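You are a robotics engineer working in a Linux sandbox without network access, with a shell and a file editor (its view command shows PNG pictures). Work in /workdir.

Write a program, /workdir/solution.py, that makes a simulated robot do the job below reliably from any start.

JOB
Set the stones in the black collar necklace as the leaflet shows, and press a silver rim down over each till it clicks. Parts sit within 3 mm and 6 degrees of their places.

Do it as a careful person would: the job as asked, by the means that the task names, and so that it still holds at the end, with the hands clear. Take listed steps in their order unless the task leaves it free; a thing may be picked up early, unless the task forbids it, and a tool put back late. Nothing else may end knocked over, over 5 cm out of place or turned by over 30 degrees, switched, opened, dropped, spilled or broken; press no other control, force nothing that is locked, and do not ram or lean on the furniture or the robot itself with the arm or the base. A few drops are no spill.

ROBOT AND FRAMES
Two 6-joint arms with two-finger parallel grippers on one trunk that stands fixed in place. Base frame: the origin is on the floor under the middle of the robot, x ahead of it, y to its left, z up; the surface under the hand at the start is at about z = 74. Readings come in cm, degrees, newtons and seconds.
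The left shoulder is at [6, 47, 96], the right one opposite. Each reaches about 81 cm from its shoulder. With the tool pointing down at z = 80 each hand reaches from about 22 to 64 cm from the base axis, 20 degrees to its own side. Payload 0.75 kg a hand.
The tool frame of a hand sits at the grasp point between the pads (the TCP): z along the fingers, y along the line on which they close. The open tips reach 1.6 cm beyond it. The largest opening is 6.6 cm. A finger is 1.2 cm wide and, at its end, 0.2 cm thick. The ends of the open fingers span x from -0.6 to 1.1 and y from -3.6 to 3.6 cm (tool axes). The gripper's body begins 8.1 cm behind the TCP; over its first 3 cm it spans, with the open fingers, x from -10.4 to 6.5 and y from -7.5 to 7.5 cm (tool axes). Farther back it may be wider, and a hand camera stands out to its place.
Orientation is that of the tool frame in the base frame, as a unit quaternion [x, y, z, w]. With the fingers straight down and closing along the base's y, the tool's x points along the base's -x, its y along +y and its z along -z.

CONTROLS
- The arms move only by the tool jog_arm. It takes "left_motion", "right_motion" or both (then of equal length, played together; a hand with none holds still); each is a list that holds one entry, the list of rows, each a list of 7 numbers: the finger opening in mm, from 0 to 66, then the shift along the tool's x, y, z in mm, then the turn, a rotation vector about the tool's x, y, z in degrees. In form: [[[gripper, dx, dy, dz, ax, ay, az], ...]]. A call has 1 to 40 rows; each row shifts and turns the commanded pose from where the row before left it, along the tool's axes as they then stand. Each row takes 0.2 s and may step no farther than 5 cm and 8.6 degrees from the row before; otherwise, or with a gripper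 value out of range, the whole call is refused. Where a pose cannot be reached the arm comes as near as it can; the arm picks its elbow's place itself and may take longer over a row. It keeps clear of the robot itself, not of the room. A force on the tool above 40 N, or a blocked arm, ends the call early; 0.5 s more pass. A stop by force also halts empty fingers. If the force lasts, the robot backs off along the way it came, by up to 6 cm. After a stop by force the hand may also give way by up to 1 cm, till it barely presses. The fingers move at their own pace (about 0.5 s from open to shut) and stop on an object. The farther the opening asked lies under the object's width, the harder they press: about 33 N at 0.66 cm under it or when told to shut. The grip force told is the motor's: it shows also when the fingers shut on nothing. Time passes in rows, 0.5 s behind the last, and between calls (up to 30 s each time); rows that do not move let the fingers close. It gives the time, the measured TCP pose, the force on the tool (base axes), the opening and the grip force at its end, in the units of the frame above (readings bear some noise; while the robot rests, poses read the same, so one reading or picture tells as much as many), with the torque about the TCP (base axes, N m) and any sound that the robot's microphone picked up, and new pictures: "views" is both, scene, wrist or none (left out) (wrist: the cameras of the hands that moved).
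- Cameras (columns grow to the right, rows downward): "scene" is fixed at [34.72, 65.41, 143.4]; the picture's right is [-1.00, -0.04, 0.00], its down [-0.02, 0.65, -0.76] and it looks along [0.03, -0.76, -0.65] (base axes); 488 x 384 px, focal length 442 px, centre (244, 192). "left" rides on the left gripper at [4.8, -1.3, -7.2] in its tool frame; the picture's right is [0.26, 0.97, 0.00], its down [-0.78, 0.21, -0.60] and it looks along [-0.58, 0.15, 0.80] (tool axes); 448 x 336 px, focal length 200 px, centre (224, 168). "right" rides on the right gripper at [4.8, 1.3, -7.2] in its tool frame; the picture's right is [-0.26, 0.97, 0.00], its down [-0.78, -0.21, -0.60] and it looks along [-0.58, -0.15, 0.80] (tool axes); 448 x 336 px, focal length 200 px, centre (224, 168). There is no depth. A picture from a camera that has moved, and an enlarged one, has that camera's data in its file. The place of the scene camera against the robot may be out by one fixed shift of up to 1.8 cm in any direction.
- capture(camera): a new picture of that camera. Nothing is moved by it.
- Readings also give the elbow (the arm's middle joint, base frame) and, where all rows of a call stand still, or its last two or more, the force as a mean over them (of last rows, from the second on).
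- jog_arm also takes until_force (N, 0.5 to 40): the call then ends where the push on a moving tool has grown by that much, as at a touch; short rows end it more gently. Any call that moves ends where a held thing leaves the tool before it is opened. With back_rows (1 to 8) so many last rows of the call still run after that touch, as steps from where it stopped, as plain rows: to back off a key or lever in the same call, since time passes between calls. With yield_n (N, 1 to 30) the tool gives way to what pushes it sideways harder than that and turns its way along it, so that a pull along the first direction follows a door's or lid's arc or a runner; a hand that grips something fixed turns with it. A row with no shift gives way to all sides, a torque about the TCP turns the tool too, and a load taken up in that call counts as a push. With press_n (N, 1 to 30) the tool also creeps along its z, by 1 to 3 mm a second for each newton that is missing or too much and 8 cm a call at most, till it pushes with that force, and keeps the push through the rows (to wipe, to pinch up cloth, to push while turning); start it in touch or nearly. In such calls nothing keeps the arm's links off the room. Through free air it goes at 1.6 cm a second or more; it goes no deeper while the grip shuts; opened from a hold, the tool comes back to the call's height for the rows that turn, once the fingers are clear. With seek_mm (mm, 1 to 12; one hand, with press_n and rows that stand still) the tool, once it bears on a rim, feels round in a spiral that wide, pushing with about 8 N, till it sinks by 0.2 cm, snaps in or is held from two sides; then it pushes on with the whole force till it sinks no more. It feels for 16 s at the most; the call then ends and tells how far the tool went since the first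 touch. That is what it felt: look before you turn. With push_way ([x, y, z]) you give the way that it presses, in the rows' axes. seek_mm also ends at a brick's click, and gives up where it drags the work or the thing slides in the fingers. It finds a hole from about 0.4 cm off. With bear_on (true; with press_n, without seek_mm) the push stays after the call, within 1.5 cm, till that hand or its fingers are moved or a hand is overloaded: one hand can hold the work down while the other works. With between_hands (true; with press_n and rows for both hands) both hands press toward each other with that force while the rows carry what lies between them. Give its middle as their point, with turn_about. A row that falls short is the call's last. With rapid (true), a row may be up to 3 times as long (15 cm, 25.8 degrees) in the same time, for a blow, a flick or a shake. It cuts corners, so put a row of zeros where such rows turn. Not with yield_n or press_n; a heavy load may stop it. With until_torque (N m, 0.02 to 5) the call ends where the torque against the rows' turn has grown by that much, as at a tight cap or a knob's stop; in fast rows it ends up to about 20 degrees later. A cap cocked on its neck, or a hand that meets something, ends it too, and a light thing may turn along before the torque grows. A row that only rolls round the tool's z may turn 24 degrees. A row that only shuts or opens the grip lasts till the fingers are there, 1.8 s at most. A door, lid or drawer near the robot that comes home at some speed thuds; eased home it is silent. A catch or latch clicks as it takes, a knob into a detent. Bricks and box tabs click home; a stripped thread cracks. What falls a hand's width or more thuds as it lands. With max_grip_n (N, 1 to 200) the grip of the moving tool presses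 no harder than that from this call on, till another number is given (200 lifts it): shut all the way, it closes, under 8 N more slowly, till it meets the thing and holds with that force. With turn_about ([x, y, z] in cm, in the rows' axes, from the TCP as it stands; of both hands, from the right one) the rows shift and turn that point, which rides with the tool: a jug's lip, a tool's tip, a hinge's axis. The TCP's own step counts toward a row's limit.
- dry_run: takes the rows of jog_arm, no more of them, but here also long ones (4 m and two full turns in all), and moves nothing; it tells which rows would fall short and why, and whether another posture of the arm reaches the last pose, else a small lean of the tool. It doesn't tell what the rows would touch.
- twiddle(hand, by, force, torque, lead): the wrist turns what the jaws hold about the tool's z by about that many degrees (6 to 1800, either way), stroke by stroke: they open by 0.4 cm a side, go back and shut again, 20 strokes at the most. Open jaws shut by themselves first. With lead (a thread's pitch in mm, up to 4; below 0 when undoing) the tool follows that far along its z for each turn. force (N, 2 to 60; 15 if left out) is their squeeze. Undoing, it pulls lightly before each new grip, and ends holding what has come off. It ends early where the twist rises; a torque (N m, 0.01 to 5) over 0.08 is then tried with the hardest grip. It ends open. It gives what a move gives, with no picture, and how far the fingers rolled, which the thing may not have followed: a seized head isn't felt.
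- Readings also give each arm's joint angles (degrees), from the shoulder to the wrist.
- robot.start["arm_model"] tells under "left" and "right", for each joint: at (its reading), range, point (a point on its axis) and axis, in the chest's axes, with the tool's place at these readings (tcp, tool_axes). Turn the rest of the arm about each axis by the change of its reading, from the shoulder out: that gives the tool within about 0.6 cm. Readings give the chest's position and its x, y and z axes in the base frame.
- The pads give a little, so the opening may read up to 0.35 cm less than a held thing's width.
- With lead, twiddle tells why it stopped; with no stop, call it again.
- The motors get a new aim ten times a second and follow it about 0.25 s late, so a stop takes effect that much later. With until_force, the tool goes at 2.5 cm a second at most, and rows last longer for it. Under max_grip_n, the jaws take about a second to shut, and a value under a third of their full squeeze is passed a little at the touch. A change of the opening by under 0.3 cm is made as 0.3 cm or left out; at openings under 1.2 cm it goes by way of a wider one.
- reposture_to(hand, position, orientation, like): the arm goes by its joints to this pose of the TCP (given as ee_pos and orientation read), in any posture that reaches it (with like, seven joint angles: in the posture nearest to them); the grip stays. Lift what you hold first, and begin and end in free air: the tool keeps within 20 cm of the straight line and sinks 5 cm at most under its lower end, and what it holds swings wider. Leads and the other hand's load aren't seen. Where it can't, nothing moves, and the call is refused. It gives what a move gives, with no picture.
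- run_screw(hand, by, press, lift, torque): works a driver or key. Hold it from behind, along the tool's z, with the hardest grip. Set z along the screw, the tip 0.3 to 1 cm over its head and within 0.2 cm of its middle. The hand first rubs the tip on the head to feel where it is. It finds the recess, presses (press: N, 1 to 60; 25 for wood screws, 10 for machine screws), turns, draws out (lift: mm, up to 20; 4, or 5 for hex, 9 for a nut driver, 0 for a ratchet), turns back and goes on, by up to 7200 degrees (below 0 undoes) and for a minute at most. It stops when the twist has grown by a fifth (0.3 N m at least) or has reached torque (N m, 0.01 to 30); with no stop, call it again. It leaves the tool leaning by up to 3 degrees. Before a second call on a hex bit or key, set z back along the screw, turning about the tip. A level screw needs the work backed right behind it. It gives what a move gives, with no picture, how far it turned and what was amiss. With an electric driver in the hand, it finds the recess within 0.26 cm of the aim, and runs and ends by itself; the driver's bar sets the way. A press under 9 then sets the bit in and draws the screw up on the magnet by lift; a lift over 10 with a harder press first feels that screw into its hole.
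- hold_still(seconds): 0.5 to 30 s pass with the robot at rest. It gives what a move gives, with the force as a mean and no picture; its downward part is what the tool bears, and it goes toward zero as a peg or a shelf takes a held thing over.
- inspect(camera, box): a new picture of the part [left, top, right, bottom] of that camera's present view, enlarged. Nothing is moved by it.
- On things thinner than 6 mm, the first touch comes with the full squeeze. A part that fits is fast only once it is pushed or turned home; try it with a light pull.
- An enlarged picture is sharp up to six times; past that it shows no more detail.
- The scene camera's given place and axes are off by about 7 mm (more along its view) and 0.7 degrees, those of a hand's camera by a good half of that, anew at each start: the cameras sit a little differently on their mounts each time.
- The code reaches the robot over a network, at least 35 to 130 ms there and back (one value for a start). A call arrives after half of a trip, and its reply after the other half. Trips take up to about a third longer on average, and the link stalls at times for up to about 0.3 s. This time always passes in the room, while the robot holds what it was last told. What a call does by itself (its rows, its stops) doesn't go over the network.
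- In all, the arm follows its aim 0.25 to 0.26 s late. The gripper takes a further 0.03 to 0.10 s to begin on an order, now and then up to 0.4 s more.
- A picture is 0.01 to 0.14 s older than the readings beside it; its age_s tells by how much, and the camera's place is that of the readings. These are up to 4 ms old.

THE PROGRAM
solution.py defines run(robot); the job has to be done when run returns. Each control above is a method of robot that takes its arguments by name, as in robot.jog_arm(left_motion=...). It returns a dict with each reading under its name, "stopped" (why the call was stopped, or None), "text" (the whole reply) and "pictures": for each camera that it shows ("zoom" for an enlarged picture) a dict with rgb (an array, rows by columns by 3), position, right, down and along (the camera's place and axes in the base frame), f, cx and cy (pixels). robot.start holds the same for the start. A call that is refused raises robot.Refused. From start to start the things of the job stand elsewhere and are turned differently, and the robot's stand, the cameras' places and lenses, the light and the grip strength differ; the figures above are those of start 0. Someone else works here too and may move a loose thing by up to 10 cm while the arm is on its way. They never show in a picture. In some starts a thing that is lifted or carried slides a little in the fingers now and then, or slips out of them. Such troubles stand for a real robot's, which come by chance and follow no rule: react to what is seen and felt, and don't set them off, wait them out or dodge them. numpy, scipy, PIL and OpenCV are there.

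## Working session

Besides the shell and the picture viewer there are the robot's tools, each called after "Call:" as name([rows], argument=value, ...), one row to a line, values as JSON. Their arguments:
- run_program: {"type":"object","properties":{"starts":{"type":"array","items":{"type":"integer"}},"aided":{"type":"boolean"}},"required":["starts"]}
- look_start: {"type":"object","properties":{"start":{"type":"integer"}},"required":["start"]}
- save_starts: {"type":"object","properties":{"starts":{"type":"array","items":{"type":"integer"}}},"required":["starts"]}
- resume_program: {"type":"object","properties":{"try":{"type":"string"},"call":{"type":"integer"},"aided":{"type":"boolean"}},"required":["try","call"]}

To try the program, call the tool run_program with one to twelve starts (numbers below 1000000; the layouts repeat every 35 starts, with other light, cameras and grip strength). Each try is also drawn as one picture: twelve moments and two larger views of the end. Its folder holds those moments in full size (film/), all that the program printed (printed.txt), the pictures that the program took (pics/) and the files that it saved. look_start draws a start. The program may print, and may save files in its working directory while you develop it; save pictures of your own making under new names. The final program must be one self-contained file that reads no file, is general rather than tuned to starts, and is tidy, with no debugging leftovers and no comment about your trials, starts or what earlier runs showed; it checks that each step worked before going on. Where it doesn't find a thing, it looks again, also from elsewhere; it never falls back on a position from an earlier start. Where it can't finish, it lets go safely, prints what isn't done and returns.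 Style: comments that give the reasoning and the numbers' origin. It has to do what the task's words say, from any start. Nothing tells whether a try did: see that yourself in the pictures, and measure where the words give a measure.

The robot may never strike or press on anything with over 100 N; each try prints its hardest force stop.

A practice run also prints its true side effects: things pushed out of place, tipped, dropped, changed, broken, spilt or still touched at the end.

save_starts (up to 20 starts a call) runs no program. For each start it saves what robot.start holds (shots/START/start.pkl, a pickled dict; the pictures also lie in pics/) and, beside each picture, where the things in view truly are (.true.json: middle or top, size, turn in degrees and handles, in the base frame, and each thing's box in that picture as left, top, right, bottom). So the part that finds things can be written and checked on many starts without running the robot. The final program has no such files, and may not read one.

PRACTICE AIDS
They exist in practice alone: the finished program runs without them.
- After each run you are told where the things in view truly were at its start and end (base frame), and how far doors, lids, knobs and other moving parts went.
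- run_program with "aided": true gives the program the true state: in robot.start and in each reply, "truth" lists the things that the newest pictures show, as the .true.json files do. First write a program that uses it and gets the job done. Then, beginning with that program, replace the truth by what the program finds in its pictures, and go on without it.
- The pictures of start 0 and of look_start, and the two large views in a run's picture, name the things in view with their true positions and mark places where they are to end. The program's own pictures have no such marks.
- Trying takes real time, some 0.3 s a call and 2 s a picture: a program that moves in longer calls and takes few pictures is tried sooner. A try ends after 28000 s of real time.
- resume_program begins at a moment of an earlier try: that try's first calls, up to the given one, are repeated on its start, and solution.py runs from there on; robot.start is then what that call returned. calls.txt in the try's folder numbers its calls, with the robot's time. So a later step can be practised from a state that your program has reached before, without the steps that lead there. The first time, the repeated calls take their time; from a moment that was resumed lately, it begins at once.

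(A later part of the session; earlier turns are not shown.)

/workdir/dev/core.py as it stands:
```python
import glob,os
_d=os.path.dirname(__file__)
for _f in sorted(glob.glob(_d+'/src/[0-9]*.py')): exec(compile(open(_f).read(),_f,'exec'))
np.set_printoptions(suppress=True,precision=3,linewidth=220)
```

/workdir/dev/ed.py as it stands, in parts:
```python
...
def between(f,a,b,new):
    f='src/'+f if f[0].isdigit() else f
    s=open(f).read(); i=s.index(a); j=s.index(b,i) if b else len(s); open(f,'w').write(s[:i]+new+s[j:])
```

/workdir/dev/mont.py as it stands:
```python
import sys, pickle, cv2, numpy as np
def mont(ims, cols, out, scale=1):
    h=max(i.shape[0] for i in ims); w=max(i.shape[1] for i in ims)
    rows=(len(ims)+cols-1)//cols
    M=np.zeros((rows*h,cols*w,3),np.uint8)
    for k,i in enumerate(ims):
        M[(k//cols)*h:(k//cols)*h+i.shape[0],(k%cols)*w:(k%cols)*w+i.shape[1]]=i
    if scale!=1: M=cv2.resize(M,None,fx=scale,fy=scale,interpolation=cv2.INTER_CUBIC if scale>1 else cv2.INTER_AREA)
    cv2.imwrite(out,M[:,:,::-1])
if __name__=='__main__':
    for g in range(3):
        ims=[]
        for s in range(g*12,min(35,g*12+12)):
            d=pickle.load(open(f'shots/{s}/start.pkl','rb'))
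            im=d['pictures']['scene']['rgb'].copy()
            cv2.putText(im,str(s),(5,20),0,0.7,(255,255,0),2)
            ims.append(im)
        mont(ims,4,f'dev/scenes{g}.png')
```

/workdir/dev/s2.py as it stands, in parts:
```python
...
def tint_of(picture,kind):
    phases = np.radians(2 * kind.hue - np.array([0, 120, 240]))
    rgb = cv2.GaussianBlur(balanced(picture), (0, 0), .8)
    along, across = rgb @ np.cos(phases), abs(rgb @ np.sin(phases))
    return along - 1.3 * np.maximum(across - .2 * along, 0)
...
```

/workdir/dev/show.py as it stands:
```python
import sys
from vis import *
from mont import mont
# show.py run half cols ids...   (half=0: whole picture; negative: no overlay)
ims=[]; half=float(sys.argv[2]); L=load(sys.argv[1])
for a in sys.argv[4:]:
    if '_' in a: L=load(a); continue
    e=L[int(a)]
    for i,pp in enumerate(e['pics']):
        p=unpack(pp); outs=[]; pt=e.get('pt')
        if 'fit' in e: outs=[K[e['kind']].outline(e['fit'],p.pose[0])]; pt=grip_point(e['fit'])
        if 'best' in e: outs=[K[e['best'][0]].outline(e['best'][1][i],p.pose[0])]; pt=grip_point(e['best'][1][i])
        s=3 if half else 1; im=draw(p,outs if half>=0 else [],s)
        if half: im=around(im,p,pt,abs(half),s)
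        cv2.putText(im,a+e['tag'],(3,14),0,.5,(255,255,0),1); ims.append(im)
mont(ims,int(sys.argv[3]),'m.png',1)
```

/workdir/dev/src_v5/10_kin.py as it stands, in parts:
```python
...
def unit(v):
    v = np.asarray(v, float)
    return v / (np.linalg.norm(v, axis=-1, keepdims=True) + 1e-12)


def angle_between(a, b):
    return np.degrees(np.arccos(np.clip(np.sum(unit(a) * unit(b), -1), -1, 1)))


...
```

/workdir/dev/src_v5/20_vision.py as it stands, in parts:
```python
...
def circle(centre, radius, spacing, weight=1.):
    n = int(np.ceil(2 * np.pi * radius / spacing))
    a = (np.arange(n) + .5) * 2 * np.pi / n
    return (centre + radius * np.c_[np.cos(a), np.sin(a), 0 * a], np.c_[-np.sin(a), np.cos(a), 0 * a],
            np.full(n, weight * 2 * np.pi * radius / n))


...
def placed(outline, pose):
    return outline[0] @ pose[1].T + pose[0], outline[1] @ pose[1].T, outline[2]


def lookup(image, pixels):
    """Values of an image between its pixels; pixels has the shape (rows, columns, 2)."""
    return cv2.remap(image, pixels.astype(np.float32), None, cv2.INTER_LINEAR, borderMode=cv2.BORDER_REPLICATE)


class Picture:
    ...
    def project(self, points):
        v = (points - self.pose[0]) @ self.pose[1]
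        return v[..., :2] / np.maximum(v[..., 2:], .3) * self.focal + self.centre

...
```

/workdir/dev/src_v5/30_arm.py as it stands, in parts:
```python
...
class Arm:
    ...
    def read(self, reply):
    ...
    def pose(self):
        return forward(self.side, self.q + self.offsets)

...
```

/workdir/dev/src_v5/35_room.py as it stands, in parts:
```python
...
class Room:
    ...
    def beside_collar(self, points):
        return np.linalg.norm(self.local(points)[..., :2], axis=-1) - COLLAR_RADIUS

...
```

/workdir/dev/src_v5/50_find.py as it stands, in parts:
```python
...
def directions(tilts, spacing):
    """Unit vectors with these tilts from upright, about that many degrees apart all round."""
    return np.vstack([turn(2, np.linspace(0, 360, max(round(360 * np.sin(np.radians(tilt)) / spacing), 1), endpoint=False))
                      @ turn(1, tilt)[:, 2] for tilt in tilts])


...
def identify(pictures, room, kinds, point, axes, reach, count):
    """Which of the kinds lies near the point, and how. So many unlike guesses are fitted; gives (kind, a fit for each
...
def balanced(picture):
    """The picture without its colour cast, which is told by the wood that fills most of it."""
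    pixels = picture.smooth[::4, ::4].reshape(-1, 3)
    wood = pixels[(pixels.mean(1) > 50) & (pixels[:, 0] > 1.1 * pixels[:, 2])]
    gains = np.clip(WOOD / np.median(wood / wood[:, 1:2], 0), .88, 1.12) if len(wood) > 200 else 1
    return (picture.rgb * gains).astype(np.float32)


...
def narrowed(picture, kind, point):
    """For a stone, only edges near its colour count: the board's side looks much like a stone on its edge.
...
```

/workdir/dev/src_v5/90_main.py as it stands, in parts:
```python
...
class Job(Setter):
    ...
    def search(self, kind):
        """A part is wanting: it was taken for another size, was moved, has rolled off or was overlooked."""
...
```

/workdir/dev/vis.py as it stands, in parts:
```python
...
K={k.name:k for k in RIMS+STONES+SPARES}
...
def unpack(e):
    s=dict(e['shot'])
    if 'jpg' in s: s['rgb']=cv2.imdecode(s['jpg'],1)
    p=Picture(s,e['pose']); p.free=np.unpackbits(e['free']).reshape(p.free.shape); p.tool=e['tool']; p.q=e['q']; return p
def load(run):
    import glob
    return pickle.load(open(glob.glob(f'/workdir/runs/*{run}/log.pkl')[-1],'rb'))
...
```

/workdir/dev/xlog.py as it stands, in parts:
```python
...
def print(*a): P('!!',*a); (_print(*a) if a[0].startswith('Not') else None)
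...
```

```bash
cd /workdir/dev; awk '$1>=575 && $1<=800' ../runs/035_start57/out.txt | grep -v -E "STEP|identify" | cut -c1-175 | head -75
```

```text
 577   took w -0.13 off pad [-0.02  0.    0.04] tipgap 0.30
 580   refit lift #127 0.70/20.7 [ 0.   -0.04  0.11] 2.1
 580   lifted #128 0.71/20.8 0.70/21.0 0.02 1 tipgap 0.14
 583    over #129 0.72/20.9 0.77/20.3 0.11 3 collar 0.81/32.8 [ 0.17 -0.09  3.87]
 584    over #130 0.75/20.9 0.77/21.0 0.13 1 collar 0.82/33.6 [-0.14 -0.09  1.93]
 586    over #131 0.79/20.9 0.82/20.9 0.12 2 collar 0.82/34.1 [ 0.05 -0.03  0.77]
 602   press grip True 3:z-0.01,xy0.02,F9/9 8:z-0.03,xy0.10,F4/13 13:z-0.15,xy0.12,F4/16 SNAP 3:z-0.15,xy0.10,F16/8 SNAP <medium [50.0, -3.7, 75.9] T0>
 602    collar 0.84/35.5 [-0.07  0.05 -0.1 ]
 602   refit sits #132 0.79/24.9 [0.08 0.02 0.19] 1.8
 602   SITS True medium rim <medium [50.0, -3.7, 75.9] T0>
 609   recognised medium rim T1 lead 9.7
 609 examined True True medium rim [34.8 -7.5 74.4] T0 <medium [34.1, -7.3, 74.4] T0>
 609 PLAN medium rim [34.8 -7.5 74.4] T0 cup 27 left cost 2.6 slant 27 lean 27 pad [-0.   0.   1.4] open 4.2
 621   refit take #134 0.65/24.3 [0.02 0.17 0.26] 0.7
 622   refit take #135 0.63/23.8 [ 0.02 -0.01  0.01] 0.2
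 628   took w -0.10 off pad [-0.29  0.    0.04] tipgap 0.43
 631   refit lift #136 0.79/21.2 [ 0.01 -0.16  0.04] 0.2
 631   lifted #137 0.80/21.2 0.77/20.5 0.01 1 tipgap 0.38
 634    over #138 0.55/21.3 0.56/21.2 0.09 3 collar 0.78/32.7 [0.22 0.09 3.56]
 635    over #139 0.72/21.3 0.74/21.5 0.13 2 collar 0.79/34.0 [0.28 0.06 2.1 ]
 638    over #140 0.68/21.2 0.70/21.4 0.14 1 collar 0.79/34.8 [ 0.14 -0.17  0.99]
 639    over #141 0.68/21.1 0.72/21.4 0.14 1 collar 0.78/33.3 [ 0.01 -0.06  0.93]
 654   press grip True 3:z-0.04,xy0.01,F3/8 8:z-0.07,xy0.02,F3/13 13:z-0.18,xy0.03,F4/15 SNAP 3:z-0.21,xy0.02,F4/7 SNAP <medium [50.0, 3.6, 75.9] T0>
 654    collar 0.74/35.9 [0.06 0.1  0.1 ]
 654   refit sits #142 0.77/24.4 [-0.01  0.02  0.05] 1.1
 654   SITS True medium rim <medium [50.0, 3.6, 75.9] T0>
 656    collar 0.78/100.8 [-0.03  0.01 -0.08]
 656    colour 0.07 small red stone #143
 656    colour inf tiny blue stone #144
 658    collar 0.88/23.4 [0.04 0.04 0.03]
 658    colour 0.09 tiny blue stone #145
 658   SITS True tiny blue stone <tiny [54.9, -7.6, 76.0] T0>
 658    colour 0.06 small red stone #146
 658    colour inf tiny blue stone #147
 660    collar 0.79/39.5 [-0.1  -0.09  0.08]
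 660    colour 0.21 tiny blue stone #148
 660   SITS False tiny blue stone <tiny [55.1, 7.6, 76.1] T178>
 661    collar 0.80/39.6 [0.02 0.03 0.09]
 661    colour 0.21 tiny blue stone #149
 661   SITS False tiny blue stone <tiny [55.1, 7.6, 76.1] T178>
 661 !! Trying again: the tiny blue stone doesn't sit right.
 671   recognised tiny blue stone T3 lead 3.8
 671 examined True True tiny blue stone [55.8  7.6 76.6] T3 <tiny [55.1, 7.6, 76.1] T178>
 671 PLAN tiny blue stone [55.8  7.6 76.6] T3 cup 73.95 left cost 2.9 slant 27 lean 30 pad [-0.   0.   1.4] open 2.8
 676   refit take #151 0.48/10.8 [-0.16 -0.03  0.68] 1.5
 677   refit take #152 0.52/9.4 [0.03 0.22 0.33] 0.5
 683 !! Trying again: what the fingers hold isn't as wide as the tiny blue stone.
 694   recognised tiny blue stone T177 lead 7.2
 694 examined True True tiny blue stone [55.9  7.6 76.3] T177 <tiny [55.1, 7.6, 76.1] T178>
 694 PLAN tiny blue stone [55.9  7.6 76.3] T177 cup 73.95 left cost 34.1 slant -147 lean 34 pad [0.24 0.   1.5 ] open 2.8
 701   refit take #154 0.70/11.2 [-0.04 -0.    0.23] 1.6
 703   refit take #155 0.56/11.0 [-0.02  0.05  0.45] 1.1
 709 !! Trying again: what the fingers hold isn't as wide as the tiny blue stone.
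 721   recognised tiny blue stone T166 lead 6.5
 721 examined True True tiny blue stone [55.9  7.5 76.3] T166 <tiny [55.1, 7.5, 76.0] T167>
 721 PLAN tiny blue stone [55.9  7.5 76.3] T166 cup 73.95 left cost 38.9 slant -147 lean 43 pad [0.28 0.   1.48] open 2.8
 727   refit take #157 0.73/9.3 [-0.01 -0.06 -0.  ] 1.2
 729   refit take #158 0.76/10.4 [-0.   -0.   -0.02] 0.4
 734 !! Trying again: what the fingers hold isn't as wide as the tiny blue stone.
 745   recognised tiny blue stone T141 lead 0.5
 745 examined True False tiny blue stone [55.8  7.5 76.5] T141 <tiny [55.1, 7.5, 76.0] T167>
 754   recognised tiny blue stone T167 lead 7.2
 754 examined True True tiny blue stone [55.9  7.6 76.3] T167 <tiny [55.1, 7.5, 76.0] T167>
 754 PLAN tiny blue stone [55.9  7.6 76.3] T167 cup 73.95 left cost 41.2 slant -147 lean 46 pad [0.26 0.   1.5 ] open 2.8
 762   refit take #161 0.72/9.3 [-0.09 -0.04  0.35] 2.2
 764   refit take #162 0.71/10.5 [ 0.1  -0.04 -0.37] 2.2
 770 !! Trying again: what the fingers hold isn't as wide as the tiny blue stone.
```

```bash
cd /workdir/dev; awk '$1>=770 && $1<=960' ../runs/035_start57/out.txt | grep -v -E "STEP|identify| over |refit" | cut -c1-175 | head -30; echo; grep -n "tiny blue" ../runs/035_start57/out.txt | awk '$2<560' | grep -E "recognised|examined|PLAN|SITS|colour" | cut -c1-170; python3 - <<'E'
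import re
L=open('/workdir/runs/035_start57/out.txt').read().split('\n')
i=[k for k,l in enumerate(L) if 'PLAN tiny blue' in l and 'cup 73.95' in l][0]
print('\n'.join(l[:170] for l in L[i-4:i+18]))
E
```

```text
 770 !! Trying again: what the fingers hold isn't as wide as the tiny blue stone.
 957 survey [57.83 -0.12 75.04] 60 meyel 47,19 T178 m7; smgre 60,24 T0 m6; tiblu 56,7 T169 m3; tirim 64,28 T67 m3; tirim 39,-19 T4 m8; smrim 59,-14 T2 m9; tirim 49,-32 T6 m10;

102: 332   recognised tiny blue stone T1 lead 6.8
103: 332 examined True True tiny blue stone [39.4 13.6 74.5] T0 <tiny [38.5, 13.7, 74.5] T0>
104: 332 PLAN tiny blue stone [39.4 13.6 74.5] T0 cup -73.95 right cost 4.2 slant 36 lean 36 pad [-0.   0.   1.4] open 2.8
115: 360    colour 0.02 tiny blue stone #77
116: 360   SITS True tiny blue stone <tiny [54.9, -7.6, 76.0] T0>
119: 377   recognised tiny blue stone T180 lead 3.9
120: 377 examined True True tiny blue stone [42.7 30.2 74.5] T180 <tiny [41.9, 30.2, 74.5] T180>
121: 377 PLAN tiny blue stone [42.7 30.2 74.5] T180 cup 73.95 left cost 33.0 slant -144 lean 36 pad [0.3  0.   1.44] open 2.8
131: 417   recognised tiny blue stone T91 lead 2.1
132: 417 examined True True tiny blue stone [34.3 15.5 74.7] T91 <tiny [33.6, 15.7, 74.8] T90>
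133: 417 PLAN tiny blue stone [34.3 15.5 74.7] T91 cup 73.95 left cost 17.2 slant -54 lean 37 pad [0.64 0.   1.46] open 2.8
143: 459   recognised tiny blue stone T0 lead 7.3
144: 459 examined True True tiny blue stone [34.  15.8 74.5] T0 <tiny [33.2, 15.8, 74.5] T180>
145: 459 PLAN tiny blue stone [34.  15.8 74.5] T0 cup 73.95 left cost 2.5 slant 27 lean 27 pad [-0.   0.   1.4] open 2.8
157: 492    colour 0.09 tiny blue stone #98
158: 492   SITS True tiny blue stone <tiny [54.9, 7.5, 76.0] T180>
161: 495    colour inf tiny blue stone #100
163: 497    colour 0.07 tiny blue stone #101
164: 497   SITS True tiny blue stone <tiny [54.9, -7.6, 76.0] T0>
168: 497    colour 0.07 tiny blue stone #105
190: 553    colour 0.01 tiny blue stone #118
193: 553    colour inf tiny blue stone #121
195: 555    colour 0.13 tiny blue stone #122
196: 555   SITS True tiny blue stone <tiny [54.9, 7.5, 76.0] T180>
 360 STEP call 238
 377  identify #78 tiny b T180 m7.2 | tiny b T0 m5.8 | tiny b T86 m-0.2 0.73/11.6 0.70/11.5
 377   recognised tiny blue stone T180 lead 3.9
 377 examined True True tiny blue stone [42.7 30.2 74.5] T180 <tiny [41.9, 30.2, 74.5] T180>
 377 PLAN tiny blue stone [42.7 30.2 74.5] T180 cup 73.95 left cost 33.0 slant -144 lean 36 pad [0.3  0.   1.44] open 2.8
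 386   refit take #79 0.59/11.2 [-0.07 -0.01  0.04] 0.6
 387   refit take #80 0.68/11.0 [ 0.04 -0.01  0.07] 0.3
 393   took w -0.11 off pad [-0.1   0.   -0.05] tipgap 0.30
 396   refit lift #81 0.60/7.4 [-0.01 -0.03  0.01] 2.3
 396   lifted #82 0.59/7.4 0.66/7.3 0.09 7 tipgap 0.28
 396   LAY [34.   16.   74.75] tilt 93 lean -52 cost 30.0
 412   laid <tiny [33.6, 15.7, 74.8] T90> 
 412 STEP call 263
 417  identify #83 tiny b T88 m5.6 | tiny b T91 m5.5 | tiny b T175 m0.6 0.74/10.3 0.64/8.6
 417   recognised tiny blue stone T91 lead 2.1
 417 examined True True tiny blue stone [34.3 15.5 74.7] T91 <tiny [33.6, 15.7, 74.8] T90>
 417 PLAN tiny blue stone [34.3 15.5 74.7] T91 cup 73.95 left cost 17.2 slant -54 lean 37 pad [0.64 0.   1.46] open 2.8
 425   refit take #84 0.57/8.8 [ 0.09  0.04 -0.04] 1.5
 426   refit take #85 0.56/8.5 [-0.01 -0.02  0.03] 0.2
 432   took w -0.15 off pad [-0.02  0.    0.13] tipgap 0.31
 435   refit lift #86 0.43/6.4 [0.04 0.02 0.05] 2.0
 435   lifted #87 0.43/6.5 0.48/6.8 0.15 6 tipgap 0.33
```

```bash
cd /workdir/dev; awk '$1>=432 && $1<=492' ../runs/035_start57/out.txt | grep -v STEP | cut -c1-175;  awk '$1>=957' ../runs/035_start57/out.txt | grep -E "tiny blue|!!|LAY|laid|took|END" | cut -c1-150 | head -24; python3 show.py 035_start57 -2.2 4 78 83 85 86 88 98 77 122
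```

```text
 432   took w -0.15 off pad [-0.02  0.    0.13] tipgap 0.31
 435   refit lift #86 0.43/6.4 [0.04 0.02 0.05] 2.0
 435   lifted #87 0.43/6.5 0.48/6.8 0.15 6 tipgap 0.33
 435   LAY [34.   16.   74.44] tilt 0 lean -55 cost 14.7
 453   laid <tiny [33.2, 15.8, 74.5] T180> 
 459  identify #88 tiny b T0 m7.2 | tiny b T41 m-0.0 | tiny b T37 m-0.2 0.72/11.2 0.72/11.2
 459   recognised tiny blue stone T0 lead 7.3
 459 examined True True tiny blue stone [34.  15.8 74.5] T0 <tiny [33.2, 15.8, 74.5] T180>
 459 PLAN tiny blue stone [34.  15.8 74.5] T0 cup 73.95 left cost 2.5 slant 27 lean 27 pad [-0.   0.   1.4] open 2.8
 464   refit take #89 0.59/9.3 [0.05 0.01 0.43] 0.1
 466   refit take #90 0.66/9.9 [ 0.02 -0.05  0.03] 0.7
 471   took w -0.15 off pad [ 0.04  0.   -0.04] tipgap 0.20
 474   refit lift #91 0.58/6.8 [ 0.04  0.05 -0.02] 1.0
 474   lifted #92 0.58/7.0 0.58/6.7 0.01 1 tipgap 0.21
 482    over #93 0.53/6.7 0.45/6.2 0.22 1 collar 0.75/21.3 [ 0.52 -0.11  4.14]
 483    over #94 0.46/6.6 0.45/7.1 0.26 1 collar 0.77/25.3 [ 0.34 -0.09  1.77]
 485    over #95 0.50/6.8 0.53/7.9 0.14 2 collar 0.74/26.6 [-0.12  0.12  0.53]
 486    over #96 0.47/6.7 0.48/6.2 0.17 1 collar 0.77/25.6 [0.05 0.01 1.02]
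 487    over #97 0.45/6.7 0.51/8.2 0.22 2 collar 0.73/25.5 [ 0.01 -0.05  0.93]
 492    collar 0.73/21.0 [-0.15  0.03 -0.01]
 492    colour 0.09 tiny blue stone #98
 492   SITS True tiny blue stone <tiny [54.9, 7.5, 76.0] T180>
 966   recognised tiny blue stone T166 lead 5.3
 966 examined True True tiny blue stone [55.9  7.2 76.2] T166 <tiny [55.1, 7.5, 76.0] T167>
 966 PLAN tiny blue stone [55.9  7.2 76.2] T166 cup 73.95 left cost 38.7 slant -153 lean 41 pad [0.26 0.   1.54] open 2.8
 986   took w -0.15 off pad [-0.03  0.   -0.05] tipgap 0.30
 990   LAY [34.   16.   74.76] tilt 97 lean -55 cost 34.3
1009   laid <tiny [32.7, 16.4, 74.8] T90> 
1015   recognised tiny blue stone T91 lead 2.6
1015 examined True True tiny blue stone [33.5 16.4 74.7] T91 <tiny [32.7, 16.4, 74.8] T90>
1015 PLAN tiny blue stone [33.5 16.4 74.7] T91 cup 73.95 left cost 18.5 slant -63 lean 28 pad [0.68 0.   1.38] open 2.8
1031   took w -0.15 off pad [-0.05  0.   -0.02] tipgap 0.20
1035   LAY [34.   16.   74.55] tilt 10 lean -52 cost 15.3
1050   laid <tiny [33.3, 15.7, 74.5] T0> 
1056   recognised tiny blue stone T0 lead 9.6
1056 examined True True tiny blue stone [34.1 15.8 74.5] T0 <tiny [33.3, 15.7, 74.5] T0>
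1056 PLAN tiny blue stone [34.1 15.8 74.5] T0 cup 73.95 left cost 2.5 slant 27 lean 27 pad [-0.   0.   1.4] open 2.8
1068   took w -0.18 off pad [ 0.06  0.   -0.03] tipgap 0.20
1090    colour 0.02 tiny blue stone #235
1090   SITS True tiny blue stone <tiny [54.9, 7.6, 76.0] T0>
1115   took w -0.09 off pad [-0.09  0.    0.05] tipgap 0.35
1166   took w -0.09 off pad [-0.02  0.   -0.06] tipgap 0.21
1217    colour 0.01 tiny blue stone #261
1217    colour inf tiny blue stone #262
1220    colour 0.03 tiny blue stone #263
1220   SITS True tiny blue stone <tiny [54.8, 7.5, 76.0] T0>
```

View /workdir/dev/m.png

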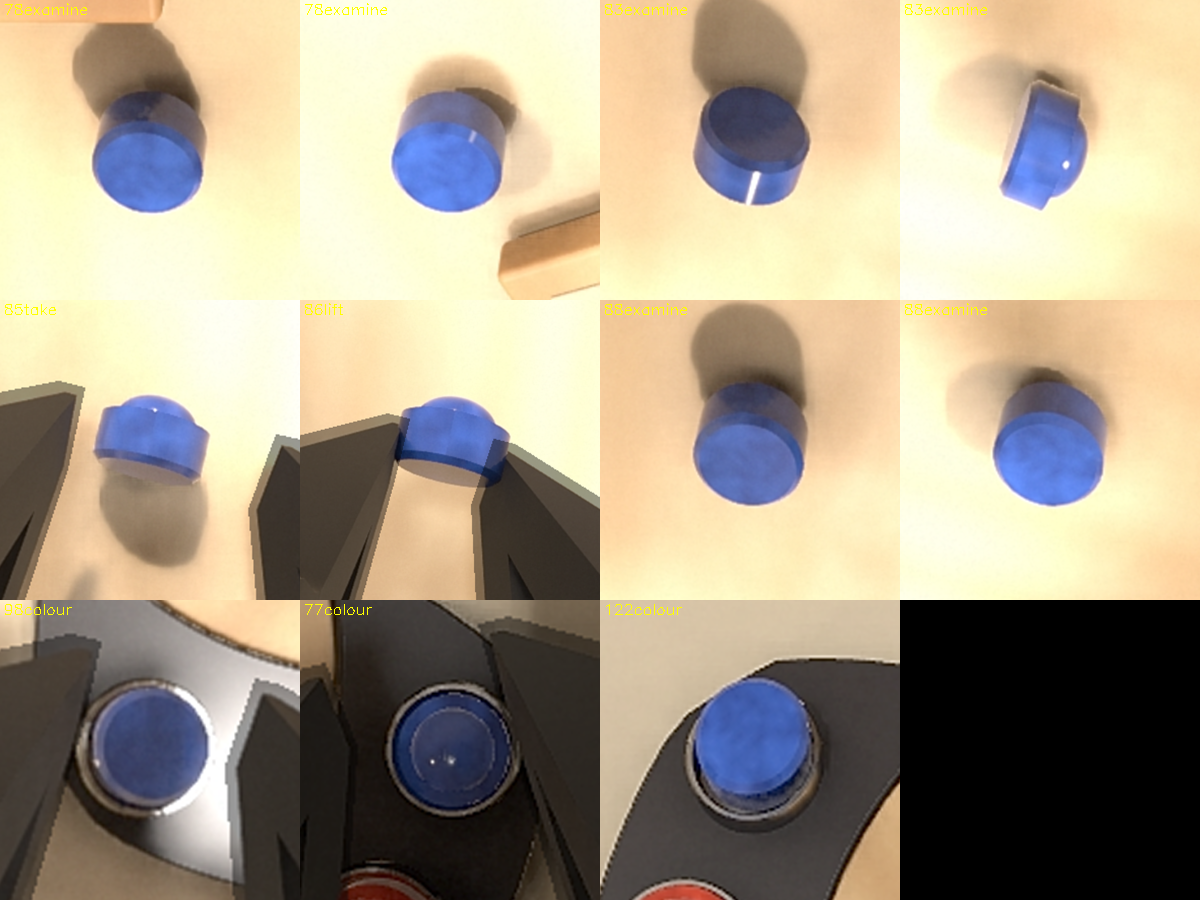

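```bash
cd /workdir/dev; cat > s3.py <<'E'
# all logged close looks, recognised anew without the upright assumption; stores the guesses
from vis import *
import glob,re,sys
part=int(sys.argv[1]); out=[]
dirs=sorted(glob.glob('../runs/02[789]_*')+glob.glob('../runs/035_*'))[part::2]
for d in dirs:
    L=pickle.load(open(d+'/log.pkl','rb')); T=open(d+'/out.txt').read().split('\n')
    for k,l in enumerate(T):
        m=re.search(r'identify #(\d+)',l)
        if not m or k+2>=len(T) or 'examined' not in T[k+2]: continue
        t=re.findall(r'<(\w+) \[(.*?)\] T(\d+)>',T[k+2])
        if len(t)!=1: continue
        e=L[int(m.group(1))]; kinds=[K[n] for n in e['kinds']]
        if 'start48' in d and e['t']>900: continue
        room=Room(e['collar']); pics=[narrowed(unpack(p),kinds[0],e['pt']) for p in e['pics']]
        g=identify(pics,room,kinds,e['pt'],directions(range(0,181,15),15),1.8,12)
        out.append(dict(run=d.split('/')[-1],i=int(m.group(1)),size=t[0][0],T=int(t[0][2]),log=T[k+1],on=room.beside_collar(e['pt'])<0,
                        guesses=[(kk.name,[(f.pose,f.length,f.matched) for f in fs]) for kk,fs in g]))
pickle.dump(out,open('s3_%d.pkl'%part,'wb'))
E
(OMP_NUM_THREADS=1 python3 s3.py 0 & OMP_NUM_THREADS=1 python3 s3.py 1; wait) 2>&1 | tail -5; ls -la s3_*.pkl
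```

```text
-rw-r--r-- 1 agent agent 1184474 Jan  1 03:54 s3_0.pkl
-rw-r--r-- 1 agent agent 1168854 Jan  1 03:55 s3_1.pkl
```

```bash
cd /workdir/dev; cat > s4.py <<'E'
from vis import *
import collections
D=pickle.load(open('s3_0.pkl','rb'))+pickle.load(open('s3_1.pkl','rb')); D.sort(key=lambda r:r['run'])
def spots_of(picture,scale): return cv2.morphologyEx(picture.smooth.min(2), cv2.MORPH_TOPHAT, np.ones((2 * int(.2 * scale) + 1,) * 2))
def old(picture,kind,pose):
    scale = picture.scale(pose[0]); middle = tuple(int(round(u)) for u in picture.project(pose[0] + .6 * kind.height * pose[1][:, 2]))
    return (spots_of(picture,scale) * cv2.circle(np.zeros_like(picture.free), middle, int((kind.radius - .3) * scale), 1, -1)).max()
def new(picture,kind,pose,inset=.25):
    facing=(picture.pose[0]-pose[0])@pose[1][:,2]>0
    zs=((SHOULDER_HEIGHT,kind.radius-inset),(kind.height,(kind.radius-inset)/2)) if facing else ((0,kind.radius-inset),)
    pts=np.vstack([circle([0,0,z],r,.1)[0] for z,r in zs])@pose[1].T+pose[0]
    m=cv2.fillConvexPoly(np.zeros_like(picture.free),cv2.convexHull(picture.project(pts).round().astype(np.int32)),1)
    return (spots_of(picture,picture.scale(pose[0]))*m).max()
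run=None
for r in D:
    r['G']=[(K[n],[Fit(p,None,l,m) for p,l,m in fs]) for n,fs in r['guesses']]
    if r['run']!=run: run=r['run']; L=load(run)
    e=L[r['i']]; pics=[unpack(p) for p in e['pics']]; r['eyes']=[p.pose[0] for p in pics]; r['pt']=e['pt']
    k,fits=r['G'][0]
    if k.hue:
        r['old']=[old(p,k,f.pose) for p,f in zip(pics,fits)]; r['new']=[new(p,k,f.pose) for p,f in zip(pics,fits)]
    r['G']=None
pickle.dump(D,open('s4.pkl','wb'))
E
python3 s4.py; cat > s5.py <<'E'
from vis import *
D=pickle.load(open('s4.pkl','rb'))
def judge(r,key):
    G=[(K[n],[Fit(p,None,l,m) for p,l,m in fs]) for n,fs in r['guesses']]; domed=np.zeros(3)
    if key in r:
        for g,eye in zip(r[key],r['eyes']): domed+=(1.5 if g>85 else -.8)*unit(eye-r['pt'])
    def worth(guess):
        one,other=(f.pose for f in guess[1]); return sum(map(merit,guess[1]))+domed@one[1][:,2]-3*max(np.linalg.norm(one[0]-other[0])-.7,0)
    kind,fits=best=max(G,key=worth)
    riv=[worth(g) for g in G if g[0] is not kind or angle_between(g[1][0].pose[1][:,2],fits[0].pose[1][:,2])>25]
    return kind,fits,worth(best)-max(riv,default=0),sum(f.matched for f in fits)/max(sum(f.length for f in fits),12)
print(len(D),'stones',sum('old' in r for r in D))
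for key in('old','new'):
    print(key)
    for r in D:
        k,f,lead,share=judge(r,key); T=angle_between(f[0].pose[1][:,2],UP)
        if (abs(T-r['T'])>30 or not k.name.startswith(r['size'])) and (key=='old' or k.hue): print(' ',r['run'],r['i'],k.name,'T%.0f'%T,'true',r['size'],r['T'],'lead %.1f share %.2f'%(lead,share),'on'*int(r['on']),np.round(r.get(key,0)),r['log'][16:])
    for name,sel in(('up',lambda r:r['T']<30),('down',lambda r:r['T']>150)):
        g=np.array([r[key] for r in D if key in r and sel(r)]); print(' ',name,len(g),'each',np.percentile(g,[0,1,5,25,50,75,95,99,100]).round(),'max',np.percentile(g.max(1),[0,1,5,50,95,100]).round(),
          'lead',np.percentile([judge(r,key)[2] for r in D if key in r and sel(r)],[0,5,25,50]).round(1))
print('edge')
for r in D:
    if 'old' in r and 60<r['T']<120:
        a,b=judge(r,'old'),judge(r,'new'); ax=b[1][0].pose[1][:,2]
        print(' ',r['run'],r['i'],b[0].name[:8],'flip' if a[1][0].pose[1][:,2]@ax<0 else '    ','lead %.1f %.1f'%(a[2],b[2]),np.round(r['old']),np.round(r['new']),'facing',np.round([unit(e-r['pt'])@ax for e in r['eyes']],2))
print('rims lead',np.percentile([judge(r,'old')[2] for r in D if 'old' not in r],[0,1,5,25,50]).round(1))
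E
python3 s5.py
```

```text
602 stones 308
old
  029_start38 139 small rim T10 true medium 0 lead 1.2 share 0.40  0 d small rim T10 lead 1.2
  up 271 each [ 14.  44. 131. 168. 190. 203. 214. 220. 224.] max [120. 148. 168. 200. 217. 224.] lead [0.8 5.2 6.8 7.5]
  down 18 each [  6.   6.   6.   9.  15.  23.  70. 136. 169.] max [  9.   9.  12.  23.  90. 169.] lead [0.5 2.2 3.8 4.1]
new
  up 271 each [ 14.  44. 131. 168. 190. 203. 214. 220. 224.] max [120. 148. 168. 200. 217. 224.] lead [0.8 5.2 6.8 7.5]
  down 18 each [ 5.  5.  5.  6.  7. 10. 15. 36. 44.] max [ 6.  6.  6.  9. 25. 44.] lead [0.5 3.1 3.8 4.2]
edge
  028_start20 35 medium t      lead 5.3 5.3 [13. 21.] [4. 4.] facing [-0.53 -0.46]
  028_start20 75 small re      lead 4.2 4.2 [ 15. 209.] [  4. 209.] facing [-0.57  0.13]
  028_start22 73 tiny blu      lead 5.9 5.9 [ 39. 134.] [  9. 134.] facing [-0.67 -0.02]
  029_start36 58 small re      lead 3.6 3.6 [ 19. 201.] [ 27. 201.] facing [-0.58  0.21]
  029_start42 52 small re      lead 2.6 2.6 [31. 10.] [ 2. 15.] facing [-0.65 -0.05]
  029_start56 44 small re      lead 0.3 3.8 [161. 146.] [10. 26.] facing [-0.64 -0.12]
  029_start59 58 tiny blu      lead 5.5 5.5 [193.  43.] [193.  45.] facing [0.66 0.04]
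  035_start37 22 medium t      lead 5.6 5.6 [ 8. 29.] [ 4. 12.] facing [-0.64 -0.23]
  035_start37 85 tiny blu      lead 1.3 4.2 [91. 15.] [ 3. 20.] facing [-0.64 -0.22]
  035_start47 89 tiny blu      lead 5.2 5.2 [54. 12.] [ 6. 10.] facing [-0.66 -0.24]
  035_start57 83 tiny blu flip lead 2.1 1.3 [194. 160.] [ 9. 39.] facing [-0.64 -0.08]
  035_start57 220 tiny blu      lead 2.6 5.5 [190.   9.] [ 9. 23.] facing [-0.63 -0.23]
  035_start68 36 medium t      lead 2.1 3.6 [  9. 189.] [4. 7.] facing [-0.58 -0.31]
  035_start68 90 tiny blu      lead 3.3 4.2 [  8. 210.] [ 5. 34.] facing [-0.64 -0.18]
  035_start77 48 small re      lead 3.2 3.2 [ 9. 47.] [ 7. 47.] facing [-0.64 -0.03]
rims lead [0.2 2.9 5.2 7.9 9.6]
```

```bash
cd /workdir/dev; cat > s6.py <<'E'
from vis import *
import glob,re
exec(open('s4.py').read().split("run=None")[0].split("D.sort(key=lambda r:r['run'])")[1])
A=[]
for d in sorted(glob.glob('../runs/02[789]_*')+glob.glob('../runs/035_*')):
    L=pickle.load(open(d+'/log.pkl','rb')); T=open(d+'/out.txt').read().split('\n')
    for k,l in enumerate(T):
        m=re.search(r'colour (\S+) .* #(\d+)',l)
        if m and 'SITS' in T[k+1]:
            e=L[int(m.group(2))]; p=unpack(e['pics'][0]); t=re.search(r'T(\d+)>',T[k+1])
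            A.append((d.split('/')[-1],int(m.group(2)),e['kind'],float(m.group(1)),int(t.group(1)) if t else -1,float(new(p,K[e['kind']],e['fit'])),np.linalg.norm(p.pose[0]-e['fit'][0]).round(1)))
g=np.array([a[5] for a in A if 0<=a[4]<30]); print(len(g),np.percentile(g,[0,1,2,5,10,25,50]).round())
for a in A:
    if a[5]<85 or not 0<=a[4]<30: print(a)
E
python3 s6.py
```

```text
451 [ 10.  14.  19.  23.  45.  82. 131.]
('027_start10', 49, 'medium teal stone', 0.06, 0, 59.871246337890625, np.float64(13.9))
('027_start10', 73, 'small red stone', 0.02, 0, 20.28158950805664, np.float64(13.6))
('027_start10', 83, 'tiny blue stone', 0.02, 0, 80.23136901855469, np.float64(14.2))
('027_start10', 97, 'tiny blue stone', 0.04, 0, 23.196916580200195, np.float64(13.6))
('027_start13', 70, 'small red stone', 0.03, 0, 78.76744079589844, np.float64(12.0))
('027_start13', 80, 'tiny blue stone', 0.01, 0, 78.25548553466797, np.float64(12.1))
('027_start13', 94, 'tiny blue stone', 0.03, 0, 56.31383514404297, np.float64(13.5))
('027_start15', 90, 'tiny blue stone', 0.03, 0, 73.57742309570312, np.float64(12.3))
('027_start2', 32, 'large purple stone', 0.22, 0, 32.73318862915039, np.float64(13.2))
('027_start2', 75, 'small red stone', 0.03, 0, 71.56267547607422, np.float64(12.9))
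('027_start2', 102, 'tiny blue stone', 0.05, 0, 26.79505729675293, np.float64(12.6))
('027_start2', 116, 'tiny blue stone', 0.02, 0, 49.430667877197266, np.float64(14.2))
('027_start31', 73, 'small red stone', 0.01, 0, 45.31122589111328, np.float64(12.7))
('027_start31', 83, 'tiny blue stone', 0.07, 0, 56.00645446777344, np.float64(12.5))
('028_start11', 33, 'medium teal stone', 0.11, 0, 71.92969512939453, np.float64(12.7))
('028_start11', 59, 'small red stone', 0.04, 0, 26.199121475219727, np.float64(12.8))
('028_start11', 68, 'small red stone', 0.03, 0, 52.579795837402344, np.float64(11.9))
('028_start11', 88, 'tiny blue stone', 0.07, 0, 67.63124084472656, np.float64(12.5))
('028_start11', 99, 'tiny blue stone', 0.07, 0, 37.36626052856445, np.float64(12.3))
('028_start14', 41, 'medium teal stone', 0.13, 0, 67.51280212402344, np.float64(12.9))
('028_start14', 53, 'small red stone', 0.08, 0, 10.874713897705078, np.float64(13.1))
('028_start14', 63, 'small red stone', 0.02, 0, 74.5744857788086, np.float64(13.5))
('028_start14', 72, 'tiny blue stone', 0.09, 0, 62.45086669921875, np.float64(13.5))
('028_start18', 69, 'tiny blue stone', 0.03, 0, 84.52717590332031, np.float64(12.8))
('028_start18', 80, 'tiny blue stone', 0.01, 0, 63.89768981933594, np.float64(13.5))
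('028_start19', 43, 'medium teal stone', 0.12, 0, 54.16994857788086, np.float64(13.5))
('028_start19', 63, 'small red stone', 0.05, 0, 21.037010192871094, np.float64(13.6))
('028_start19', 75, 'tiny blue stone', 0.09, 0, 18.514917373657227, np.float64(13.7))
('028_start19', 84, 'tiny blue stone', 0.02, 0, 48.971839904785156, np.float64(12.9))
('028_start20', 58, 'medium teal stone', 0.11, 0, 32.6113395690918, np.float64(12.7))
('028_start20', 93, 'small red stone', 0.03, 0, 69.98934173583984, np.float64(12.7))
('028_start20', 105, 'tiny blue stone', 0.02, 0, 74.00092315673828, np.float64(12.4))
('028_start20', 114, 'tiny blue stone', 0.06, 0, 27.679590225219727, np.float64(13.0))
('028_start22', 27, 'medium teal stone', 0.05, 0, 41.73006820678711, np.float64(12.9))
('028_start22', 47, 'small red stone', 0.03, 0, 22.614273071289062, np.float64(12.8))
('028_start22', 58, 'small red stone', 0.07, 0, 36.506378173828125, np.float64(13.1))
('028_start22', 86, 'tiny blue stone', 0.07, 0, 13.044254302978516, np.float64(13.4))
('028_start23', 76, 'tiny blue stone', 0.02, 0, 64.8435287475586, np.float64(12.2))
('028_start4', 45, 'medium teal stone', 0.04, 0, 67.73509979248047, np.float64(12.8))
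('028_start4', 66, 'small red stone', 0.03, 0, 67.60545349121094, np.float64(12.7))
('028_start4', 78, 'tiny blue stone', 0.13, 0, 19.825265884399414, np.float64(13.1))
('028_start4', 92, 'tiny blue stone', 0.04, 0, 64.48194885253906, np.float64(12.6))
('028_start6', 53, 'small red stone', 0.07, 0, 9.901144027709961, np.float64(13.2))
('028_start8', 30, 'medium teal stone', 0.02, 0, 66.71467590332031, np.float64(11.9))
('028_start8', 49, 'small red stone', 0.07, 0, 36.491355895996094, np.float64(12.4))
('028_start8', 59, 'small red stone', 0.03, 0, 69.24392700195312, np.float64(12.1))
('028_start8', 69, 'tiny blue stone', 0.02, 0, 56.24742126464844, np.float64(12.2))
('028_start8', 79, 'tiny blue stone', 0.16, 0, 20.19379425048828, np.float64(12.4))
('028_start8', 80, 'tiny blue stone', 0.02, 0, 23.211292266845703, np.float64(16.4))
('028_start9', 51, 'medium teal stone', 0.03, 0, 73.89077758789062, np.float64(12.9))
('028_start9', 60, 'small red stone', 0.05, 0, 81.55975341796875, np.float64(12.4))
('028_start9', 79, 'tiny blue stone', 0.02, 0, 67.8152084350586, np.float64(12.3))
('029_start35', 98, 'tiny blue stone', 0.05, 0, 46.854042053222656, np.float64(13.8))
('029_start36', 73, 'small red stone', 0.02, 0, 45.08502960205078, np.float64(13.1))
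('029_start36', 83, 'tiny blue stone', 0.04, 0, 52.0750617980957, np.float64(13.1))
('029_start38', 42, 'medium teal stone', 0.02, 0, 22.61709976196289, np.float64(12.7))
('029_start38', 54, 'small red stone', 0.04, 0, 37.098697662353516, np.float64(12.2))
('029_start38', 67, 'small red stone', 0.04, 0, 68.55508422851562, np.float64(12.5))
('029_start38', 87, 'tiny blue stone', 0.04, 0, 38.82026672363281, np.float64(13.0))
('029_start42', 98, 'tiny blue stone', 0.02, 0, 77.41329956054688, np.float64(13.1))
('029_start51', 39, 'medium teal stone', 0.09, 0, 67.49234008789062, np.float64(14.2))
('029_start51', 67, 'small red stone', 0.05, 0, 13.097240447998047, np.float64(14.1))
('029_start51', 79, 'tiny blue stone', 0.06, 0, 13.055326461791992, np.float64(14.0))
('029_start52', 47, 'medium teal stone', 0.02, 0, 79.92922973632812, np.float64(13.1))
('029_start52', 135, 'small red stone', 0.03, 0, 62.98223114013672, np.float64(13.0))
('029_start52', 162, 'tiny blue stone', 0.04, 0, 43.583160400390625, np.float64(13.0))
('029_start56', 42, 'medium teal stone', 0.18, 0, 80.01593017578125, np.float64(13.3))
('029_start56', 57, 'small red stone', 0.06, 0, 19.956893920898438, np.float64(13.3))
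('029_start56', 76, 'tiny blue stone', 0.03, 0, 27.145307540893555, np.float64(13.5))
('029_start59', 37, 'medium teal stone', 0.04, 0, 57.44594192504883, np.float64(12.9))
('029_start59', 57, 'small red stone', 0.04, 0, 81.94287872314453, np.float64(13.5))
('029_start59', 72, 'tiny blue stone', 0.05, 0, 65.94720458984375, np.float64(13.3))
('029_start60', 67, 'small red stone', 0.12, 0, 19.89542007446289, np.float64(12.0))
('029_start60', 81, 'small red stone', 0.03, 0, 72.26174926757812, np.float64(13.6))
('029_start60', 97, 'tiny blue stone', 0.32, 0, 18.548255920410156, np.float64(12.4))
('029_start60', 109, 'tiny blue stone', 0.34, 0, 67.43101501464844, np.float64(13.4))
('029_start61', 89, 'tiny blue stone', 0.08, 0, 78.9175033569336, np.float64(13.1))
('029_start62', 41, 'medium teal stone', 0.02, 0, 62.530677795410156, np.float64(11.9))
('029_start62', 50, 'small red stone', 0.01, 0, 59.00940704345703, np.float64(11.9))
('029_start62', 76, 'tiny blue stone', 0.02, 0, 50.93448257446289, np.float64(12.2))
('029_start63', 39, 'medium teal stone', 0.07, 0, 17.316221237182617, np.float64(13.6))
('029_start63', 51, 'medium teal stone', 0.07, 0, 22.061145782470703, np.float64(14.2))
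('029_start63', 61, 'small red stone', 0.02, 0, 60.27460479736328, np.float64(13.6))
('029_start63', 70, 'small red stone', 0.01, 0, 56.1650505065918, np.float64(13.2))
('029_start63', 79, 'tiny blue stone', 0.31, 0, 23.036104202270508, np.float64(13.6))
('035_start37', 74, 'small red stone', 0.01, 0, 41.91088104248047, np.float64(13.0))
('035_start37', 103, 'tiny blue stone', 0.19, 0, 46.87295913696289, np.float64(13.9))
('035_start37', 115, 'tiny blue stone', 0.02, 0, 56.828125, np.float64(13.0))
('035_start47', 62, 'small red stone', 0.04, 0, 58.61351776123047, np.float64(12.9))
('035_start47', 104, 'tiny blue stone', 0.04, 0, 69.4572982788086, np.float64(13.0))
('035_start48', 62, 'small red stone', 0.03, 0, 73.22553253173828, np.float64(12.6))
('035_start48', 102, 'tiny blue stone', 0.03, 0, 64.83292388916016, np.float64(13.0))
('035_start48', 397, 'tiny blue stone', inf, -1, 8.329788208007812, np.float64(16.4))
('035_start48', 398, 'tiny blue stone', inf, -1, 8.297183990478516, np.float64(16.4))
('035_start48', 466, 'tiny blue stone', 0.22, 3, 19.842370986938477, np.float64(12.0))
('035_start53', 66, 'tiny blue stone', 0.03, 0, 81.97219848632812, np.float64(13.4))
('035_start53', 77, 'tiny blue stone', 0.03, 0, 67.99853515625, np.float64(13.2))
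('035_start57', 32, 'medium teal stone', 0.09, 0, 36.994659423828125, np.float64(13.0))
('035_start57', 56, 'small red stone', 0.04, 0, 32.256839752197266, np.float64(13.0))
('035_start57', 77, 'tiny blue stone', 0.02, 0, 73.3924789428711, np.float64(13.6))
('035_start57', 98, 'tiny blue stone', 0.09, 180, 4.176902770996094, np.float64(13.3))
('035_start57', 122, 'tiny blue stone', 0.13, 180, 9.116119384765625, np.float64(16.6))
('035_start57', 148, 'tiny blue stone', 0.21, 178, 9.39007568359375, np.float64(16.3))
('035_start57', 149, 'tiny blue stone', 0.21, 178, 7.585224151611328, np.float64(16.4))
('035_start57', 235, 'tiny blue stone', 0.02, 0, 55.95197677612305, np.float64(13.8))
('035_start64', 46, 'medium teal stone', 0.13, 0, 68.86380767822266, np.float64(12.3))
('035_start64', 66, 'small red stone', 0.02, 0, 64.45843505859375, np.float64(14.3))
('035_start64', 78, 'small red stone', 0.04, 0, 14.727151870727539, np.float64(12.6))
('035_start64', 88, 'tiny blue stone', 0.08, 0, 14.921028137207031, np.float64(12.9))
('035_start65', 18, 'large purple stone', 0.02, 0, 79.53004455566406, np.float64(13.4))
('035_start65', 27, 'medium teal stone', 0.02, 0, 83.69010925292969, np.float64(13.0))
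('035_start65', 48, 'small red stone', 0.01, 0, 57.9992561340332, np.float64(13.5))
('035_start65', 69, 'tiny blue stone', 0.05, 0, 72.75291442871094, np.float64(12.9))
('035_start67', 77, 'tiny blue stone', 0.02, 0, 27.261507034301758, np.float64(13.7))
('035_start67', 88, 'tiny blue stone', 0.03, 0, 82.7786865234375, np.float64(12.3))
('035_start68', 71, 'small red stone', 0.04, 0, 66.7301254272461, np.float64(12.5))
('035_start68', 84, 'tiny blue stone', 0.04, 0, 51.79755401611328, np.float64(13.7))
('035_start69', 62, 'small red stone', 0.06, 0, 24.2486629486084, np.float64(12.9))
('035_start77', 42, 'medium teal stone', 0.02, 0, 65.07929992675781, np.float64(13.0))
('035_start77', 61, 'small red stone', 0.04, 0, 45.9340705871582, np.float64(13.1))
('035_start77', 96, 'tiny blue stone', 0.02, 0, 38.694915771484375, np.float64(13.3))
('035_start87', 65, 'small red stone', 0.07, 0, 20.358089447021484, np.float64(12.8))
('035_start87', 94, 'tiny blue stone', 0.04, 0, 22.661542892456055, np.float64(12.8))
```

```bash
cd /workdir/dev; cat ed.py; cat > /tmp/e1.py <<'E'
import sys; sys.path.insert(0,'/workdir/dev')
from ed import *
F='src/50_find.py'
between(F,'def colour_miss(','    lip, radius =','''def tint_of(picture, kind):
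    """How strongly each pixel has a stone's colour: in full within 11 degrees of its hue, not at all from 44 on."""
    phases = np.radians(2 * kind.hue - np.array([0, 120, 240], np.float32))
    rgb = cv2.GaussianBlur(balanced(picture), (0, 0), .8)
    along, across = rgb @ np.cos(phases), abs(rgb @ np.sin(phases))
    return along - 1.3 * np.maximum(across - .2 * along, 0)


FAINT = 9  # a stone's tint is over 12 even in the hand's shadow, that of the collar and the rims under 6


def framed(picture, kind, pose):
    """Whether a rim in this pose has its stone's colour in the middle and not on its face. By their edges alone,
    a bare stone and its cup would pass for a rim."""
    tint, radius = tint_of(picture, STONES[kind.size]), STONE_RADII[kind.size]
    middle, face = (lookup(tint, picture.project(placed(circle(RIM_HEIGHT * UP, r, .05), pose)[0])[None])
                    for r in (radius / 2, radius))
    # A bare stone's colour covers over 0.3 of that circle, give or take the fit's error; a rim leaves under 0.1.
    return np.median(middle) > FAINT and np.mean(face > max(.35 * np.median(middle), FAINT)) < .15


def colour_miss(picture, kind, pose, rimmed=False):
    """How far (cm) the middle of a stone's colour lies from where this pose has it; infinite if it isn't there.
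    Unlike its edges, the colour can't be mixed up with the cup's wall."""
    tint = tint_of(picture, kind)
''')
E
sed -n 1,20p ed.py
```

```text
def sub(f,a,b,n=1):
    f='src/'+f if f[0].isdigit() else f
    s=open(f).read(); assert s.count(a)>=1,(f,a); open(f,'w').write(s.replace(a,b) if n==0 else s.replace(a,b,n))
def between(f,a,b,new):
    f='src/'+f if f[0].isdigit() else f
    s=open(f).read(); i=s.index(a); j=s.index(b,i) if b else len(s); open(f,'w').write(s[:i]+new+s[j:])
def sub(f,a,b,n=1):
    f='src/'+f if f[0].isdigit() else f
    s=open(f).read(); assert s.count(a)>=1,(f,a); open(f,'w').write(s.replace(a,b) if n==0 else s.replace(a,b,n))
def between(f,a,b,new):
    f='src/'+f if f[0].isdigit() else f
    s=open(f).read(); i=s.index(a); j=s.index(b,i) if b else len(s); open(f,'w').write(s[:i]+new+s[j:])
```

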